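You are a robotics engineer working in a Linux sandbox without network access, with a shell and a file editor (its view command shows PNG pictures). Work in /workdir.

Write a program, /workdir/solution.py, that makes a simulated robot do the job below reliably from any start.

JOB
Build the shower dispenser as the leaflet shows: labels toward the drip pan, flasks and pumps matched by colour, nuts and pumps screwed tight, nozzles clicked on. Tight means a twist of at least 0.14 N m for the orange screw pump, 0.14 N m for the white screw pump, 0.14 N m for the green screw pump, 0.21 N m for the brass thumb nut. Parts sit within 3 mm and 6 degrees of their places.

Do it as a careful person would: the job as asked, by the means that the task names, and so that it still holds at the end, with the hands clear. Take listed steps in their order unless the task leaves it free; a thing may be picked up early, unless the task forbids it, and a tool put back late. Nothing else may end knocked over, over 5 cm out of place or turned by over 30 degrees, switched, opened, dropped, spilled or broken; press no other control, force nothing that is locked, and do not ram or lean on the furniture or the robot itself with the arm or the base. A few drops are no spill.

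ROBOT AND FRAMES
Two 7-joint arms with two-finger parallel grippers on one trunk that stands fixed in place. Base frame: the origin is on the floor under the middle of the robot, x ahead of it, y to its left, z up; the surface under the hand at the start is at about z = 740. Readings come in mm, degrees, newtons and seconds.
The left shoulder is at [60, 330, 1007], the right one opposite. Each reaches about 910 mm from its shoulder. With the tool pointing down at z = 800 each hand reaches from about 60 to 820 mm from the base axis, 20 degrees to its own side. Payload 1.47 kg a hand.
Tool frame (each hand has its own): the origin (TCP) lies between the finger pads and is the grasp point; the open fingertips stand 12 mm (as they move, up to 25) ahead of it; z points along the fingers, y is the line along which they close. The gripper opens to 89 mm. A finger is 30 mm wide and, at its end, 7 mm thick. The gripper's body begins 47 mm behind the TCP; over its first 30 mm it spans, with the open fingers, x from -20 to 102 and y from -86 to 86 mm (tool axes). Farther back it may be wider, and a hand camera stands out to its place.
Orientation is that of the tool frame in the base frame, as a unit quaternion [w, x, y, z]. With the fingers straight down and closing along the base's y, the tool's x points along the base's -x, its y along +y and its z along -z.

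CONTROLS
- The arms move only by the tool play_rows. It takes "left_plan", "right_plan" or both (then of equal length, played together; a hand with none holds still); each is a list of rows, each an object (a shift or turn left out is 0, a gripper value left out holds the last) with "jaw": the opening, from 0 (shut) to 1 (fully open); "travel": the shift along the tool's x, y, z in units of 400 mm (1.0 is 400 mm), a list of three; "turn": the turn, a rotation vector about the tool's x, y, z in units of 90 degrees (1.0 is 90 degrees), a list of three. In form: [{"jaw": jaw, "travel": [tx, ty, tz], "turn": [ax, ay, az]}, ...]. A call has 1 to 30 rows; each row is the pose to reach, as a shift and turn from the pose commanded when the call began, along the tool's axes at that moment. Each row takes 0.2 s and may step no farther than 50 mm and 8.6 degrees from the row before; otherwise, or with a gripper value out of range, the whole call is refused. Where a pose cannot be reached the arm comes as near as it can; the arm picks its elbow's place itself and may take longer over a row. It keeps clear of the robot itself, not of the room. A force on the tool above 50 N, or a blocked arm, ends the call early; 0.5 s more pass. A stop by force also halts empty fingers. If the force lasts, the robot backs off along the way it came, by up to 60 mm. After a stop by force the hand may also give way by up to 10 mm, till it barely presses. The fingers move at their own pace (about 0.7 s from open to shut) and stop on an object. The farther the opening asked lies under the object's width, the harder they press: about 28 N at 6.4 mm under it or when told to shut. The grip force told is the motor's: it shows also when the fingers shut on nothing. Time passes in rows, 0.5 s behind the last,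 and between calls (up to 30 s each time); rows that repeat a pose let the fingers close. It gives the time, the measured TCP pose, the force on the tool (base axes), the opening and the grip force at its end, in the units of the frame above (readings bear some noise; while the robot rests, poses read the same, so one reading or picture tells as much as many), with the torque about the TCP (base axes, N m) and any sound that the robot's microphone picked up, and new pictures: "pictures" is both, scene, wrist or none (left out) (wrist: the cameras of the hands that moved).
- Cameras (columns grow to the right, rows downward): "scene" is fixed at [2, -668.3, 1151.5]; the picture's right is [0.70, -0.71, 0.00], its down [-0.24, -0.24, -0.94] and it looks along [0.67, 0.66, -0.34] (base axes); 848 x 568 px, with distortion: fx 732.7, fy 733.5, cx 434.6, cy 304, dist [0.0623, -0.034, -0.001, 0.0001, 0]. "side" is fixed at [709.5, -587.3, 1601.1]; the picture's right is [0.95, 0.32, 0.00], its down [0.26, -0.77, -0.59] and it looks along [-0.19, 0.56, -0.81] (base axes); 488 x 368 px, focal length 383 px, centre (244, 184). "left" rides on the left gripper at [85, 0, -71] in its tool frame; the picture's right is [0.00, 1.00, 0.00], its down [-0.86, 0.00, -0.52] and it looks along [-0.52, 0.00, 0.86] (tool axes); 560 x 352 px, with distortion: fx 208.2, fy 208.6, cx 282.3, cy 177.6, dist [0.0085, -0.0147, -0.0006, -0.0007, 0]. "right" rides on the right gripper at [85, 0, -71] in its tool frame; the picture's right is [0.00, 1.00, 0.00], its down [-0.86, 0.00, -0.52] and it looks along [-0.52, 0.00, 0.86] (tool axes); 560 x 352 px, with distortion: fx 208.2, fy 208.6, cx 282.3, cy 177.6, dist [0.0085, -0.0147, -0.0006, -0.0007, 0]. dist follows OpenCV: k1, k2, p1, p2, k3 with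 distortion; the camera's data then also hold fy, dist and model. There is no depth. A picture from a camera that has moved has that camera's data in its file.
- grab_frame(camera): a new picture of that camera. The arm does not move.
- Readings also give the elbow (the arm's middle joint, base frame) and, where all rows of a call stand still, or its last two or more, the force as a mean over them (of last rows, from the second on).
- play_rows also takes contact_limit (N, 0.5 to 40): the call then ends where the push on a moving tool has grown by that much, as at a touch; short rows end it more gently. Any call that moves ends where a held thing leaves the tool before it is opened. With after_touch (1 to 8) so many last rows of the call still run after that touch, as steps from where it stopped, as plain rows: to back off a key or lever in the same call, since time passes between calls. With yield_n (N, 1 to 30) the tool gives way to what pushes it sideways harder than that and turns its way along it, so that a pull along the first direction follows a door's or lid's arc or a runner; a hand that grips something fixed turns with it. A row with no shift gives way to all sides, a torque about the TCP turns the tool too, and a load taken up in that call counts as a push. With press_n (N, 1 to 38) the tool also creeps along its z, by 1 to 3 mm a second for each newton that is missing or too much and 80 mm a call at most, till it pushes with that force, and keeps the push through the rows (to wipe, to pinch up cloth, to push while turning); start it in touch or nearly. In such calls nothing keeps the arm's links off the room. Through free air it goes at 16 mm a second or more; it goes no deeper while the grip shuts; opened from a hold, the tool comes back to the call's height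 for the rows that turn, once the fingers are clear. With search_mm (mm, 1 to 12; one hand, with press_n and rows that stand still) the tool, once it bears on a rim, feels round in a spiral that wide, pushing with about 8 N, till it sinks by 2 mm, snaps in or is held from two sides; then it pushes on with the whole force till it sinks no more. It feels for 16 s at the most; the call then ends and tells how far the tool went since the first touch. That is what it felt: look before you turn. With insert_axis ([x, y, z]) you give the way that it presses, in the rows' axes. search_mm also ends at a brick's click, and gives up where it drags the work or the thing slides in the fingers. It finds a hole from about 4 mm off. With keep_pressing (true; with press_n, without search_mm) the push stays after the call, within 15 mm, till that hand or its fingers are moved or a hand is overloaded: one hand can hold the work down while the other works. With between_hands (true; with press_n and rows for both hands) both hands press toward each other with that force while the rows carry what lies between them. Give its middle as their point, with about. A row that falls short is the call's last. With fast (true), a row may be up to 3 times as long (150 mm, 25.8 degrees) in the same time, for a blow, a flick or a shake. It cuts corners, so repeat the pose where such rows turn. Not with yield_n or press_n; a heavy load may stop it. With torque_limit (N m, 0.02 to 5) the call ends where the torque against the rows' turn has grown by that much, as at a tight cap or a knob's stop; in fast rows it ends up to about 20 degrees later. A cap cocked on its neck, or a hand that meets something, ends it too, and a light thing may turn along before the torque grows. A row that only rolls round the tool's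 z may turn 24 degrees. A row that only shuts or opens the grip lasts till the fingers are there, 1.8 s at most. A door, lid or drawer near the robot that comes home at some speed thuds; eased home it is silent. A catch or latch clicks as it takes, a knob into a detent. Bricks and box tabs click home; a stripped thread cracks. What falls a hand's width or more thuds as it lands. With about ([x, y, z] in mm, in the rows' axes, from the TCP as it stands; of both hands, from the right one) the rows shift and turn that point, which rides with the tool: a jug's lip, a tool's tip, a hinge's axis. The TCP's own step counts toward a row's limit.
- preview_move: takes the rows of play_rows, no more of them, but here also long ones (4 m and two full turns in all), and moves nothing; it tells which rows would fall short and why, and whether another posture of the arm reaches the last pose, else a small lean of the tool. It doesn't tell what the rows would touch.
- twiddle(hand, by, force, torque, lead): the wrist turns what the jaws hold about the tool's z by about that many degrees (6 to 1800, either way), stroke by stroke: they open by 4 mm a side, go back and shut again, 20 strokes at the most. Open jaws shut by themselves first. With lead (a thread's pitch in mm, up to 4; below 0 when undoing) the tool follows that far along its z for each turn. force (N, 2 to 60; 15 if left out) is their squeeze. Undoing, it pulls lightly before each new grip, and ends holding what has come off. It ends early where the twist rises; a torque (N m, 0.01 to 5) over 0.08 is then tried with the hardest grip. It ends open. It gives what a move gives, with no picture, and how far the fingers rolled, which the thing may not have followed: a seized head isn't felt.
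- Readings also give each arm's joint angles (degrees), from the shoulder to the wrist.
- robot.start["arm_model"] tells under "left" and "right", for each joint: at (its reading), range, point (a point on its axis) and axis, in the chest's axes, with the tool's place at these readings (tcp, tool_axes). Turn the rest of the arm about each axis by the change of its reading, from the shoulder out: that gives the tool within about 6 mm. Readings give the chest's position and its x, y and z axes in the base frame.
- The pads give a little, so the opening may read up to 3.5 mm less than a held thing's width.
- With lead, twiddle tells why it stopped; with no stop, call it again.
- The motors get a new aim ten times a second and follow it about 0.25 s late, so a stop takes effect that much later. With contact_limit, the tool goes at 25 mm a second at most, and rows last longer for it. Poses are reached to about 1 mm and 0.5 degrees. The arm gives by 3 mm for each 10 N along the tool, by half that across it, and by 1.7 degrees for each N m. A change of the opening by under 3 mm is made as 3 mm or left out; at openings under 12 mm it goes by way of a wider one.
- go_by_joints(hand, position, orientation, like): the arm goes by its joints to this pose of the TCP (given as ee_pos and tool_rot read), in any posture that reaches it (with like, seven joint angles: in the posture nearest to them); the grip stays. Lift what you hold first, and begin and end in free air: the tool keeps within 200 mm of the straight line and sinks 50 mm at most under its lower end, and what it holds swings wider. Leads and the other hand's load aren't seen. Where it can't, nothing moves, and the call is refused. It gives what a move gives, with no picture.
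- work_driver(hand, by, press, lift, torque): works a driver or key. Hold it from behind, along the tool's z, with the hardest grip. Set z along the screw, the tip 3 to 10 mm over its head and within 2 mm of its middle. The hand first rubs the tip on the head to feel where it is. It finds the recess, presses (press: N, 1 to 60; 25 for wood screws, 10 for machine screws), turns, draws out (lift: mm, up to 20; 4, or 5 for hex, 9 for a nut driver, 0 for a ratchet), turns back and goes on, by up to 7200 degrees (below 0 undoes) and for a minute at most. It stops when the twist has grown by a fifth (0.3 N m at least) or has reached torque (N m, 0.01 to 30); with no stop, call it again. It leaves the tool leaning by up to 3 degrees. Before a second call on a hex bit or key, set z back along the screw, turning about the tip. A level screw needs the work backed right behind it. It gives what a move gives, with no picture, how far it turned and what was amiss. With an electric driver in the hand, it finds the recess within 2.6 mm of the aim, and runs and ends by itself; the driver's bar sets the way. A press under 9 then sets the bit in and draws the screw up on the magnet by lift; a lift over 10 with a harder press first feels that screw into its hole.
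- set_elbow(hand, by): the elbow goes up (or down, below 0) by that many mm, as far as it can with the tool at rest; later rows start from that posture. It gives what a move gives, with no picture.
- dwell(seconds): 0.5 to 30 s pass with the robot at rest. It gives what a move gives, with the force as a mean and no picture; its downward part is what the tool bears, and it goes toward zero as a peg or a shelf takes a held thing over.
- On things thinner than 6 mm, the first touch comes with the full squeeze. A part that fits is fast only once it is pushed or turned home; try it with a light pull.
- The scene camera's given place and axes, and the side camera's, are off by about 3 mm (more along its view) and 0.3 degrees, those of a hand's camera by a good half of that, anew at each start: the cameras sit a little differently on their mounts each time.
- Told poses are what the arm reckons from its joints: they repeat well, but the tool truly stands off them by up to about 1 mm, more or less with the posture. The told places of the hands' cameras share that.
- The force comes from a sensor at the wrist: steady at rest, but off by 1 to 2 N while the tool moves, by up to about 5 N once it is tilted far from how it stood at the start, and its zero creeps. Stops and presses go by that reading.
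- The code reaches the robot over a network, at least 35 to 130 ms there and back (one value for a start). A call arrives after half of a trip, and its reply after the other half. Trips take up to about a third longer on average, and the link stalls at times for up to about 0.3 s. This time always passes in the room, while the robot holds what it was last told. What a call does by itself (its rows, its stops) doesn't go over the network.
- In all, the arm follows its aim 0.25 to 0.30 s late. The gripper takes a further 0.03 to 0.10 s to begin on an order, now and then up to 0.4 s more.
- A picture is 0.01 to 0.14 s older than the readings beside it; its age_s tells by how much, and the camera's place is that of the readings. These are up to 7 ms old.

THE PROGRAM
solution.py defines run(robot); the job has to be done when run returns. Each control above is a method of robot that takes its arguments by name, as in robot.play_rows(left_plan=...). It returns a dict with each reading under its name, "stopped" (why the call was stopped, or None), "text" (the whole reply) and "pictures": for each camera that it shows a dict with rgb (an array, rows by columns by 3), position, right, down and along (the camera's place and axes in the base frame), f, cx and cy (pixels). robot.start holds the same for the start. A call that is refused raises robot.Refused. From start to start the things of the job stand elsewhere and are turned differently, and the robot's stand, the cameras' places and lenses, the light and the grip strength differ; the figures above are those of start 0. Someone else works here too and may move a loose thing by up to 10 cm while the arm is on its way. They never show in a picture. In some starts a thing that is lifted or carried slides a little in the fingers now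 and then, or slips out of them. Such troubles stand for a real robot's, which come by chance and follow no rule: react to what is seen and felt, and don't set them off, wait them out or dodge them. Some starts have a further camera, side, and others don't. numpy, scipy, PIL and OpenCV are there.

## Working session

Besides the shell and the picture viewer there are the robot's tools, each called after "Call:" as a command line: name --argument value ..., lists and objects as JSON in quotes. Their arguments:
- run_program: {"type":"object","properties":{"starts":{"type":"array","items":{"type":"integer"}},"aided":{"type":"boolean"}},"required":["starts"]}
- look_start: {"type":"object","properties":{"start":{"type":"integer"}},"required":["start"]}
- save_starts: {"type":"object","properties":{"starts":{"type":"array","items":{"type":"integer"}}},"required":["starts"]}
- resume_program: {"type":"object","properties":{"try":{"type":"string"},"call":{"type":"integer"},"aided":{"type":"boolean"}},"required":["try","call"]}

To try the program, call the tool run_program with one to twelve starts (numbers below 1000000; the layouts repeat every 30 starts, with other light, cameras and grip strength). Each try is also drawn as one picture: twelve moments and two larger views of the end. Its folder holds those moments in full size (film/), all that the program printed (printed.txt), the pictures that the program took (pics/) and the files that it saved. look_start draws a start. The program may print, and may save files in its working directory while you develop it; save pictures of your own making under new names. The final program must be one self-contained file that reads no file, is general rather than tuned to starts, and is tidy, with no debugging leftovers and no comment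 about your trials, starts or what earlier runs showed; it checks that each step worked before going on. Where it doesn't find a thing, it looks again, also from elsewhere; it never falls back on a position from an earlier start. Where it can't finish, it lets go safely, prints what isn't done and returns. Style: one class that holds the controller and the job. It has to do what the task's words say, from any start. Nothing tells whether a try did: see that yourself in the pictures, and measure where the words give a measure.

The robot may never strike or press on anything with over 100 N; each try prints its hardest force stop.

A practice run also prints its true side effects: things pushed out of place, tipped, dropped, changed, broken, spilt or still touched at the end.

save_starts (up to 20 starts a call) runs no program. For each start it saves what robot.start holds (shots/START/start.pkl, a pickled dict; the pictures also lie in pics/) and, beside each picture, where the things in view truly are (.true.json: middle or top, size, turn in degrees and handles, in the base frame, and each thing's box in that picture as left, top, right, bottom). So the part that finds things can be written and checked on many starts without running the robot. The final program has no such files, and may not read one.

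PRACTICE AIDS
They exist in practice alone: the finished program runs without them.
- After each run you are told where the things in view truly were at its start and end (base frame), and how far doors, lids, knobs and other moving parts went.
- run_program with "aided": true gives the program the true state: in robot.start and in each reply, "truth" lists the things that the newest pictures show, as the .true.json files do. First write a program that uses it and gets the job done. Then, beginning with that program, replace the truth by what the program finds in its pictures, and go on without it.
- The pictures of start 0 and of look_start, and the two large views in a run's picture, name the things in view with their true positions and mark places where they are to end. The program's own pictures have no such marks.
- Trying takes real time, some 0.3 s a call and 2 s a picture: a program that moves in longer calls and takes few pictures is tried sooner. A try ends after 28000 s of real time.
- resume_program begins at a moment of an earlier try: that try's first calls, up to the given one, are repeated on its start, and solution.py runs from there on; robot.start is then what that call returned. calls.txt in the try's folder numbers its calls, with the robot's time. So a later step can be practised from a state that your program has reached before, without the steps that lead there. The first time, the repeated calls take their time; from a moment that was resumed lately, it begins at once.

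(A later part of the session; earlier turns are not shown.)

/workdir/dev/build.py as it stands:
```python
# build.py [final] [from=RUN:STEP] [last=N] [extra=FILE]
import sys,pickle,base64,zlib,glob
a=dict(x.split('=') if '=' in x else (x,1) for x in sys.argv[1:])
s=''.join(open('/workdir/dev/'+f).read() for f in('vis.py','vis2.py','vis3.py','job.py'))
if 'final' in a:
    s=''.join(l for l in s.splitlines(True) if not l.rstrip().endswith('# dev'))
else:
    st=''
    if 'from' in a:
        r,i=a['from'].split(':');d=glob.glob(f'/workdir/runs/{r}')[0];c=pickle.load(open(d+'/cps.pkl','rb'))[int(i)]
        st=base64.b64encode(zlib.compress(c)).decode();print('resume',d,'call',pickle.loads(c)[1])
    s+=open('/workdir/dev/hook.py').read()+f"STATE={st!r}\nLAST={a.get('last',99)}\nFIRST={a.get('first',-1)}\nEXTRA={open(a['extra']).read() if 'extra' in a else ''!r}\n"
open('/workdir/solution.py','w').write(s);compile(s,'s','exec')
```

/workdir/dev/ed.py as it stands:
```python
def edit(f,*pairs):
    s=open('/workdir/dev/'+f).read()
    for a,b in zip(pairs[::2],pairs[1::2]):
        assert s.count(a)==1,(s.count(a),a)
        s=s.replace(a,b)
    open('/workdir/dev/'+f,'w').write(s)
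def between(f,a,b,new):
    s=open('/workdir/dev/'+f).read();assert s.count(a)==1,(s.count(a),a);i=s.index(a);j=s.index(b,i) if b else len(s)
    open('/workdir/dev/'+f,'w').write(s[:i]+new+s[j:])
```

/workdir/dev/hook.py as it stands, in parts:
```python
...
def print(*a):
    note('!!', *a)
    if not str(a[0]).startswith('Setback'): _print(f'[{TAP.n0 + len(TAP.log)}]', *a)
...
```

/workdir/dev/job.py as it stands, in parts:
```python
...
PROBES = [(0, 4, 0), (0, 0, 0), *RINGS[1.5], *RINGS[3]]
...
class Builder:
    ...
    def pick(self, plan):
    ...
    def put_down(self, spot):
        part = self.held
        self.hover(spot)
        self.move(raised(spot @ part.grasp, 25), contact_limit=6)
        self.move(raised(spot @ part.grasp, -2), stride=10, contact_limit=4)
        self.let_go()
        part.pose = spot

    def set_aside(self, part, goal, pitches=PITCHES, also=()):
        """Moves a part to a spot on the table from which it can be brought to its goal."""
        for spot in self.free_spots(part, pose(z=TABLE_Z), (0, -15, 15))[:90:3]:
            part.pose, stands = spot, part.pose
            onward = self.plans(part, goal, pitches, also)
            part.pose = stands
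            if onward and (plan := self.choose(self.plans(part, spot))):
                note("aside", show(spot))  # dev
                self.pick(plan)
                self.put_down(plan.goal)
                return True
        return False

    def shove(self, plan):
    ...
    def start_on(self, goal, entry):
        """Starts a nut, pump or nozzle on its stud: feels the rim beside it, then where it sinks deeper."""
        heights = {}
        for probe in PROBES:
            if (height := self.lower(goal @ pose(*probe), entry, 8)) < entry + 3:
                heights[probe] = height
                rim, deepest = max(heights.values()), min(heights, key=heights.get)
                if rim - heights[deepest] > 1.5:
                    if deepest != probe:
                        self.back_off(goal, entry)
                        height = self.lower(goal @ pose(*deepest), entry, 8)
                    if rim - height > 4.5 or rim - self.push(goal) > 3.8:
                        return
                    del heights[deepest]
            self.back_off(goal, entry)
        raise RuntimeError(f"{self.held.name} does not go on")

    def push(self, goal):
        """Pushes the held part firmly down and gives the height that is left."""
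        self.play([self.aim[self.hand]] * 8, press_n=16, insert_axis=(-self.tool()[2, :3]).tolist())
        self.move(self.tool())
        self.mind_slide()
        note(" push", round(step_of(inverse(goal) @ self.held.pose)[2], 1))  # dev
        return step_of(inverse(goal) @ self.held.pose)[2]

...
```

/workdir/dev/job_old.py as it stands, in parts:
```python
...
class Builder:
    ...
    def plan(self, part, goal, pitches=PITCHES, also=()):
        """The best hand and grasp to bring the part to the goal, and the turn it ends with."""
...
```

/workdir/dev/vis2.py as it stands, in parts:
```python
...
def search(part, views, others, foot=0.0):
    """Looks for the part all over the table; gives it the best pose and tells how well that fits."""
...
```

```bash
cd /workdir; cat > dev/tools_of.py <<'EOF'
import json,glob,sys,numpy as np
M=np.array([[0,-0.8556,-0.5176,85],[1,0,0,0],[0,-0.5176,0.8556,-71],[0,0,0,1]])
run,a,b=sys.argv[1],int(sys.argv[2]),int(sys.argv[3]);out=[]
for f in glob.glob(f'runs/{run}/pics/*.json'):
    if 'scene' in f or 'side' in f: continue
    n=int(f.split('/')[-1].split('_')[0])
    if not a<=n<=b: continue
    j=json.load(open(f));C=np.eye(4);C[:3,:3]=np.array([j['right'],j['down'],j['along']]).T;C[:3,3]=j['position'];T=C@np.linalg.inv(M)
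    out.append((n,f.split('_')[-1][0],*np.round(T[:3,3],1),round(np.degrees(np.arccos(-T[2,2].clip(-1,1))))))
print(' | '.join(' '.join(str(x) for x in o) for o in sorted(out)))
EOF
python3 dev/tools_of.py 045_start108 245 440; python3 - <<'EOF'
import re,glob
for f in sorted(glob.glob('/workdir/runs/04[12]*/notes.txt')):
    L=open(f).read().split('\n');on=False;out=[]
    for l in L:
        if '== step' in l:
            on='nozzle' in l
            if on: out.append('\n   ')
        if on:
            m=re.search(r' lower \[(.*?)\]',l)
            if m: out.append(m.group(1).split()[2])
            m=re.search(r' push (.*)',l)
            if m: out.append('P'+m.group(1))
            m=re.search(r' press (\d+) (\S+) (\S+)',l)
            if m: out.append('['+' '.join(m.groups())+']')
    print(f.split('/')[-2],' '.join(out).replace('\n   ',' || '))
EOF
```

```text
245 r 534.0 175.6 928.2 15 | 247 r 535.4 175.7 888.9 15 | 250 r 536.1 175.6 840.3 15 | 254 r 623.6 -133.3 1015.4 15 | 260 r 624.2 -133.4 852.1 15 | 264 r 624.1 -133.6 897.4 15 | 267 r 557.3 -0.1 932.4 0 | 270 r 572.0 -20.4 932.4 1 | 273 r 715.6 -7.8 927.4 25 | 275 r 715.7 -9.5 805.1 25 | 278 r 716.3 -9.9 779.4 25 | 281 r 596.0 -21.3 925.7 25 | 286 r 596.0 -21.3 904.0 26 | 291 r 596.9 -21.4 889.6 25 | 327 r 586.0 19.4 931.5 0 | 329 r 556.9 -0.9 932.2 0 | 331 r 572.0 -20.0 932.3 0 | 334 r 604.1 -25.4 927.8 0 | 337 r 604.9 17.9 927.7 0 | 340 r 584.0 -1.6 927.0 0 | 346 l 582.0 -44.9 926.8 0 | 349 l 549.0 -7.0 929.3 0 | 353 l 509.7 -120.4 928.8 1 | 356 l 561.0 -9.4 929.5 0 | 359 l 611.5 120.6 928.8 0 | 364 l 580.8 -35.6 928.7 0 | 367 l 590.2 47.3 928.9 0 | 370 l 606.9 -34.2 928.9 0 | 373 l 584.2 -28.6 928.6 0 | 377 l 557.0 -40.6 934.1 1 | 379 l 571.3 -20.6 933.5 1 | 381 l 592.5 -8.8 929.2 8 | 383 l 592.1 -8.8 912.6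 8 | 386 l 592.0 -9.4 891.3 8 | 389 l 591.8 -10.2 925.3 8 | 394 l 592.2 -10.6 885.8 8 | 409 l 582.9 20.2 933.5 1 | 411 l 554.6 -39.3 934.1 0 | 413 l 570.0 -19.0 933.8 0 | 416 l 456.8 -223.8 928.6 0 | 419 l 456.8 -224.0 799.3 0 | 422 l 457.4 -223.1 768.6 0 | 425 l 561.4 105.2 927.0 1 | 429 l 560.1 108.4 907.1 0 | 433 l 562.2 105.3 900.8 0 | 438 l 562.2 105.4 941.9 0 | 440 l 561.7 105.6 932.1 0
041_start78  ||  11. 7.8 P5.3 [30 1.2 True]  ||  11.1 8.6 P6.3 [30 1.2 True]  ||  11.1 8.6 P6.0 [30 1.4 True]
041_start79  ||  10.8 8.2 P5.7 [30 2.2 True]  ||  11.4 7.4 P6.1 [30 2.2 True]  ||  11. 8.7 P6.3 [30 3.0 True]
041_start80  ||  11.6 9.1 P6.5 [30 2.6 True]  ||  11.1 8.3 P5.9 [30 2.4 True]  ||  11.4 8.5 P7.3 [30 2.8 True]
041_start81  ||  9.8 7.1 P4.9 [30 1.3 True]  ||  9.8 4.2 [30 0.9 True]  ||  10.8 8. P6.4 [30 0.9 True]
041_start82  ||  9.5 7. P3.8 [30 -2.5 True]  ||  9.9 7.4 P5.2 [30 -1.3 True]  ||  10.5 8.5 P5.7 [30 -1.8 True]
041_start83  ||  10.5 7.9 P5.8 [30 0.8 True]  ||  9.3 7.4 P4.6 [30 3.4 True]  ||  11. 8.7 P7.0 [30 4.7 False] [38 1.6 True]
041_start84  ||  11.1 8.2 P5.6 [30 1.6 True]  ||  11.2 9. P7.7 9.4 P7.6 11.4 11.4 9.1 P6.7 [30 5.4 False] [38 2.1 True]  ||  11.4 9.1 P7.5 [30 4.1 True]
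041_start85  ||  11.2 5.2 [30 1.7 True]  ||  11. 8.7 P6.4 [30 4.0 True]  ||  10.8 8.6 P6.3 [30 3.6 True]
041_start86  ||  11.1 7.8 P5.3 [30 1.3 True]  ||  10.9 5.5 [30 2.2 True]  ||  11.8 7.5 P6.6 [30 1.7 True]
041_start87  ||  11.8 8.6 P6.5 [30 2.2 True]  ||  12.1 9.4 P7.7 [30 2.6 True]  ||  12.1 7.9 P3.9 [30 3.0 False]
041_start88  ||  10.6 5.1 [30 1.5 True]  ||  10.8 8.2 P5.8 [30 1.5 True]  ||  10.9 7.6 P6.3 [30 1.7 True]
041_start89  ||  10.9 8.2 P6.3 [30 1.3 True]  ||  11.2 8.6 P6.4 [30 1.6 True]  ||  11.5 7.2 P6.3 [30 1.3 True]
042_start93  ||  11.2 8.2 P6.1 [30 1.9 True]  ||  10.6 7. P0.9 [30 2.0 False]  ||  11. 8.6 P8.0 9.1 P7.5 8.7 P7.6 8.9 P7.5 8.5 P7.8 8.6 P7.4 8.7 P7.3 8.9 P7.3 8.5 P7.3 8.7 P6.8 [30 5.7 False] [38 4.8 False] [30 5.1 False] [38 1.6 True]
042_start94  ||  10.1 7.8 P5.1 [30 0.5 True]  ||  10.4 7.6 P5.5 [30 0.9 True]  ||  10.7 8.2 P6.5 [30 1.5 True]
042_start95  ||  10.6 7.9 P5.7 [30 1.3 True]  ||  11.2 8.8 P6.6 [30 2.2 True]  ||  11.2 8. P5.6 [30 1.1 True]
042_start96  ||  12.1 7.9 P6.6 [30 2.0 True]  ||  11.4 8.9 P7.5 [30 1.5 True]  ||  11.6 9.8 P8.4 9. P8.1 11.1 9.7 P8.3 9.6 P8.1 8.9 P7.4 [30 1.6 True]
042_start97 
042_start98 
```

```bash
cd /workdir; ls -l --time-style=+%H:%M runs/044_start97/calls.txt runs/045_start*/calls.txt runs/045_start103/solution.py solution.py | awk '{print $6,$7}'; df -h /workdir | tail -1; python3 dev/tools_of.py 045_start114 395 450; grep -n "" runs/045_start114/calls.txt | sed -n 385,420p | awk '{printf "%s %s; ", $1,$2}'
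```

```text
00:00 runs/044_start97/calls.txt
00:00 runs/045_start103/calls.txt
03:25 runs/045_start103/solution.py
00:00 runs/045_start104/calls.txt
00:00 runs/045_start105/calls.txt
00:00 runs/045_start106/calls.txt
00:00 runs/045_start107/calls.txt
00:00 runs/045_start108/calls.txt
00:00 runs/045_start109/calls.txt
00:00 runs/045_start110/calls.txt
00:00 runs/045_start111/calls.txt
00:00 runs/045_start112/calls.txt
00:00 runs/045_start113/calls.txt
00:00 runs/045_start114/calls.txt
03:24 solution.py
/dev/vda        252G   12G   70G  15% /
395 r 540.2 -19.7 949.3 0 | 399 r 580.0 -10.1 949.9 0 | 402 r 471.6 -201.7 933.2 0 | 406 r 537.8 -69.9 932.1 0 | 409 r 486.4 -204.1 932.1 0 | 412 r 498.6 -346.4 932.6 0 | 416 l 469.3 289.7 1000.6 0 | 418 l 619.5 290.1 1000.3 0 | 420 l 590.1 279.7 980.7 0 | 422 l 569.8 40.1 950.8 0 | 424 l 540.3 20.0 950.2 0 | 428 l 579.6 10.1 950.8 1 | 432 r 470.2 -289.9 999.3 0 | 434 r 619.7 -290.2 999.6 0 | 436 r 591.2 -279.8 979.1 0 | 438 r 570.1 -40.2 948.4 0 | 440 r 540.0 -20.2 948.7 0 | 444 r 579.9 -10.3 949.4 0 | 447 r 377.6 -215.7 933.1 0 | 450 r 519.6 -240.4 933.1 0
385:385 907.6; 386:386 909.3; 387:387 912.0; 388:388 913.0; 389:389 915.0; 390:390 916.0; 391:391 918.8; 392:392 919.8; 393:393 920.9; 394:394 924.7; 395:395 926.7; 396:396 927.7; 397:397 936.2; 398:398 938.4; 399:399 939.4; 400:400 939.5; 401:401 942.3; 402:402 943.3; 403:403 943.4; 404:404 946.2; 405:405 947.2; 406:406 947.3; 407:407 950.1; 408:408 951.1; 409:409 960.9; 410:410 964.0; 411:411 966.4; 412:412 968.2; 413:413 969.6; 414:414 970.6; 415:415 973.3; 416:416 974.3; 417:417 976.3; 418:418 977.3; 419:419 980.1; 420:420 981.1; 
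```

```bash
cd /workdir; python3 dev/tools_of.py 045_start114 315 385; sed -n 335,362p runs/045_start114/calls.txt | tr '\n' ';'; grep -h "SLIP" runs/0[1-4]*/notes.txt | grep -v "^$" | cut -c1-200 | tail -40
```

```text
332 l 608.7 70.7 940.8 0 | 334 l 555.4 -67.8 947.1 0 | 337 l 571.1 -47.0 947.6 0 | 342 r 555.1 -27.2 937.4 0 | 344 r 570.1 -47.7 938.2 1 | 346 r 466.4 -236.6 932.5 0 | 348 r 466.7 -236.6 799.9 0 | 351 r 467.0 -236.9 768.3 0 | 357 r 473.1 -193.8 932.4 0 | 361 r 562.9 -77.2 932.3 0 | 364 r 485.7 -214.4 932.4 0 | 367 r 472.0 -340.4 933.2 0 | 371 l 468.8 289.7 1000.2 1 | 373 l 618.9 290.3 1000.3 0 | 375 l 589.1 280.4 980.2 0 | 377 l 569.2 40.3 949.7 0 | 379 l 539.6 20.2 949.7 0 | 383 l 579.5 9.8 950.2 0
335 807.2 s play_rows;336 809.0 s play_rows;337 810.0 s play_rows;338 813.1 s play_rows;339 814.7 s play_rows;340 815.7 s play_rows;341 817.9 s play_rows;342 818.9 s play_rows;343 821.6 s play_rows;344 822.6 s play_rows;345 823.5 s set_elbow;346 825.6 s play_rows;347 826.6 s play_rows;348 829.5 s play_rows;349 830.5 s play_rows;350 831.6 s set_elbow;351 835.5 s play_rows;352 837.4 s play_rows;353 838.4 s play_rows;354 846.8 s preview_move;355 849.3 s play_rows;356 850.3 s play_rows;357 850.4 s preview_move;358 853.2 s play_rows;359 854.2 s play_rows;360 854.3 s preview_move;361 857.1 s play_rows;362 858.1 s play_rows;[72] SLIP from (421.9 -6.8 740.3|0.0 0.0 -8.3) at (421.2 -5.9 889.5|-0.0 0.0 -8.4) to (421.9 -6.3 890.1|-0.0 -0.0 -8.4) stopped in row 4 (left hand): the held thing left the tool; the commanded pose i
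[218] SLIP from (406.6 -6.6 740.3|0.0 0.0 -9.9) at (406.1 -5.7 875.8|-0.1 -0.1 -10.0) to (406.7 -6.3 890.1|0.1 0.0 -9.9) stopped in row 4 (left hand): the held thing left the tool; the commanded pose 
[257] SLIP from (413.5 -9.3 740.3|0.0 0.0 -12.6) at (413.4 -9.5 875.7|-0.1 -0.1 -12.6) to (413.5 -9.6 890.1|-0.0 0.0 -12.7) stopped in row 4 (left hand): the held thing left the tool; the commanded po
[778] SLIP from (532.0 -292.2 740.1|0.0 0.0 21.8) at (581.5 -77.0 919.8|0.0 0.2 9.4) to (592.0 -32.4 920.3|0.2 -0.1 7.0) stopped in row 6 (right hand): the held thing left the tool; the commanded pose
[350] SLIP from (442.5 -350.7 739.8|0.0 0.0 0.0) at (448.3 -343.7 903.7|0.0 -0.0 1.1) to (602.3 -158.7 903.1|-0.0 -0.2 27.3) stopped in row 1 (right hand): the held thing left the tool; the commanded 
[125] SLIP from (690.7 213.1 740.3|0.0 0.0 12.1) at (630.7 105.0 899.0|0.1 -0.1 0.9) to (581.6 17.5 899.1|0.1 -0.1 -8.6) stopped in row 4 (left hand): the held thing left the tool; the commanded pose 
[580] SLIP from (569.4 -300.4 740.1|0.0 0.0 -5.2) at (568.8 -170.2 903.3|0.0 -0.2 -0.8) to (568.7 -99.4 920.4|0.1 -0.2 1.6) stopped in row 9 (right hand): the held thing left the tool; the commanded p
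[1022] SLIP from (470.2 -309.7 739.9|-0.0 -0.0 -153.8) at (497.9 -250.8 803.0|-0.2 -0.0 -110.1) to (568.8 -99.2 920.5|0.1 -0.2 1.6) stopped in row 7 (right hand): the held thing left the tool; the com
[68] SLIP from (460.3 -101.3 740.4|0.0 0.0 3.6) at (460.4 -100.7 765.4|0.2 -0.2 3.6) to (460.1 -101.0 765.7|-0.0 -0.1 3.5) stopped in row 1 (right hand): the held thing left the tool; the commanded po
[97] SLIP from (492.3 310.0 741.0|0.0 0.0 -5.7) at (497.5 261.8 887.8|-0.2 -0.2 -3.1) to (497.6 262.0 887.9|0.1 -0.3 -3.1) None
[165] SLIP from (713.4 414.4 740.0|0.0 0.0 -19.8) at (708.6 395.0 849.7|-0.2 0.3 -19.3) to (647.1 171.4 887.1|-0.0 0.0 -14.7) stopped in row 5 (left hand): the held thing left the tool; the commanded 
[822] SLIP from (449.8 -228.0 760.9|160.7 -79.1 -0.6) at (469.2 267.9 780.5|-99.7 105.4 82.1) to (469.4 267.5 760.0|-99.8 104.9 82.1) stopped in row 1 (right hand): the held thing left the tool; the c
[617] SLIP from (540.4 -220.6 739.9|0.0 0.0 -6.4) at (540.7 -220.8 765.4|-0.0 -0.0 -6.4) to (540.4 -220.7 765.1|0.1 -0.1 -6.6) stopped in row 1 (right hand): the held thing left the tool; the commande
[210] SLIP from (438.6 309.0 740.8|0.0 0.0 0.0) at (559.8 165.7 825.1|0.3 -0.1 29.5) to (623.3 88.7 897.1|-0.0 -0.1 44.8) stopped in row 11 (left hand): the held thing left the tool; the commanded pos
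[327] SLIP from (450.3 49.8 740.5|0.0 0.0 0.2) at (509.1 20.7 802.0|0.1 0.1 0.4) to (622.8 -34.2 898.1|-0.0 -0.1 -0.2) stopped in row 5 (right hand): the held thing left the tool; the commanded pose i
[68] SLIP from (420.3 308.1 740.6|0.0 0.0 4.2) at (450.0 234.3 835.4|0.2 -0.0 4.7) to (450.1 234.2 835.7|0.2 0.0 4.7) None
[117] SLIP from (427.7 289.2 740.5|-0.0 -0.0 -175.8) at (538.7 13.4 837.2|0.2 0.4 -174.2) to (545.8 -4.4 837.8|0.0 -0.0 -174.2) stopped in row 17 (left hand): the held thing left the tool; the command
[168] SLIP from (524.6 47.7 759.2|0.0 0.0 5.5) at (524.5 47.7 759.0|0.0 -0.2 5.4) to (524.6 47.7 759.2|-0.0 -0.0 5.5) None
[290] SLIP from (573.3 211.8 740.4|0.0 0.0 0.0) at (588.8 122.4 892.6|-0.3 0.2 10.8) to (637.1 -147.2 898.4|-0.1 -0.2 42.6) stopped in row 6 (right hand): the held thing left the tool; the commanded p
[736] SLIP from (583.3 -299.4 740.0|0.0 0.0 7.8) at (572.5 -151.8 902.9|-0.2 -0.2 2.6) to (568.9 -101.9 920.4|-0.0 -0.1 1.0) stopped in row 11 (right hand): the held thing left the tool; the commanded
[98] SLIP from (760.3 272.3 739.4|0.0 0.0 -21.8) at (579.1 51.2 897.5|-0.0 -0.5 0.6) to (565.6 37.2 897.9|-0.0 -0.1 1.6) stopped in row 20 (left hand): the held thing left the tool; the commanded pose
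[292] SLIP from (600.9 450.4 739.4|0.0 0.0 0.1) at (570.0 -98.5 808.1|-0.2 -0.4 1.6) to (569.5 -98.8 768.3|0.0 -0.1 1.6) stopped in row 3 (left hand): the held thing left the tool; the commanded pose 
[442] SLIP from (400.9 216.1 740.6|0.0 0.0 -0.4) at (453.2 138.3 791.3|0.2 -0.1 0.3) to (567.2 -31.0 898.8|0.1 -0.1 1.6) stopped in row 7 (left hand): the held thing left the tool; the commanded pose 
[92] SLIP from (424.5 68.8 740.5|0.0 0.0 0.5) at (510.5 -8.4 809.7|-0.0 0.2 -1.0) to (510.7 -8.2 809.3|0.0 0.0 -0.8) stopped in row 1 (left hand): the held thing left the tool; the commanded pose is n
[510] SLIP from (508.2 -383.0 740.0|0.0 0.0 -10.1) at (522.4 -318.1 773.4|-0.1 0.1 -10.1) to (570.9 -109.4 920.4|-0.0 -0.1 -9.5) stopped in row 5 (right hand): the held thing left the tool; the comman
[592] SLIP from (570.0 -399.8 740.1|0.0 0.0 -7.1) at (569.8 -399.4 765.3|-0.0 0.0 -7.1) to (591.8 -51.4 920.0|0.2 -0.2 3.9) stopped in row 1 (right hand): the held thing left the tool; the commanded p
[494] SLIP from (451.0 -101.5 739.3|0.0 0.0 15.4) at (628.0 -92.4 863.5|0.2 -0.1 10.2) to (627.8 -92.3 768.4|0.0 -0.2 10.6) stopped in row 1 (right hand): the held thing left the tool; the commanded p
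[1152] SLIP from (531.2 -150.5 740.0|0.0 0.0 62.7) at (479.7 -275.3 737.3|0.0 0.0 60.1) to (480.0 -275.0 738.0|0.0 0.0 60.0) None
```

```bash
cd /workdir; cp solution.py bak7/solution.py; cat > /tmp/e2.py <<'EOF'
exec(open('/workdir/dev/ed.py').read())
edit('job.py',
'''            self.pick(plan)
            self.put_down(plan.goal)
            part.laid.append(''','''            self.pick(plan)
            self.mishaps.append(part.origin @ part.grasp)
            self.put_down(plan.goal)
            self.mishaps.pop()
            part.laid.append(''',
'''        heights = {}
        for probe in PROBES:''','''        heights, enough = {}, 3.8
        for probe in PROBES:''',
'''rim - self.push(goal) > 3.8:
                        return
                    del heights[deepest]
''','''rim - self.push(goal) > enough:
                        return
                    del heights[deepest]
                    enough = max(enough - 0.4, 3)  # a tight fit lets the part in less far
''')
EOF
python3 /tmp/e2.py; python3 dev/build.py final; awk 'length>120' solution.py; diff bak7/solution.py solution.py; mkdir -p bak8; cp dev/vis.py dev/vis2.py dev/vis3.py dev/job.py solution.py bak8/
```

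```text
1695a1696
>             self.mishaps.append(part.origin @ part.grasp)
1696a1698
>             self.mishaps.pop()
1758c1760
<         heights = {}
---
>         heights, enough = {}, 3.8
1767c1769
<                     if rim - height > 4.5 or rim - self.push(goal) > 3.8:
---
>                     if rim - height > 4.5 or rim - self.push(goal) > enough:
1769a1772
>                     enough = max(enough - 0.4, 3)  # a tight fit lets the part in less far
```

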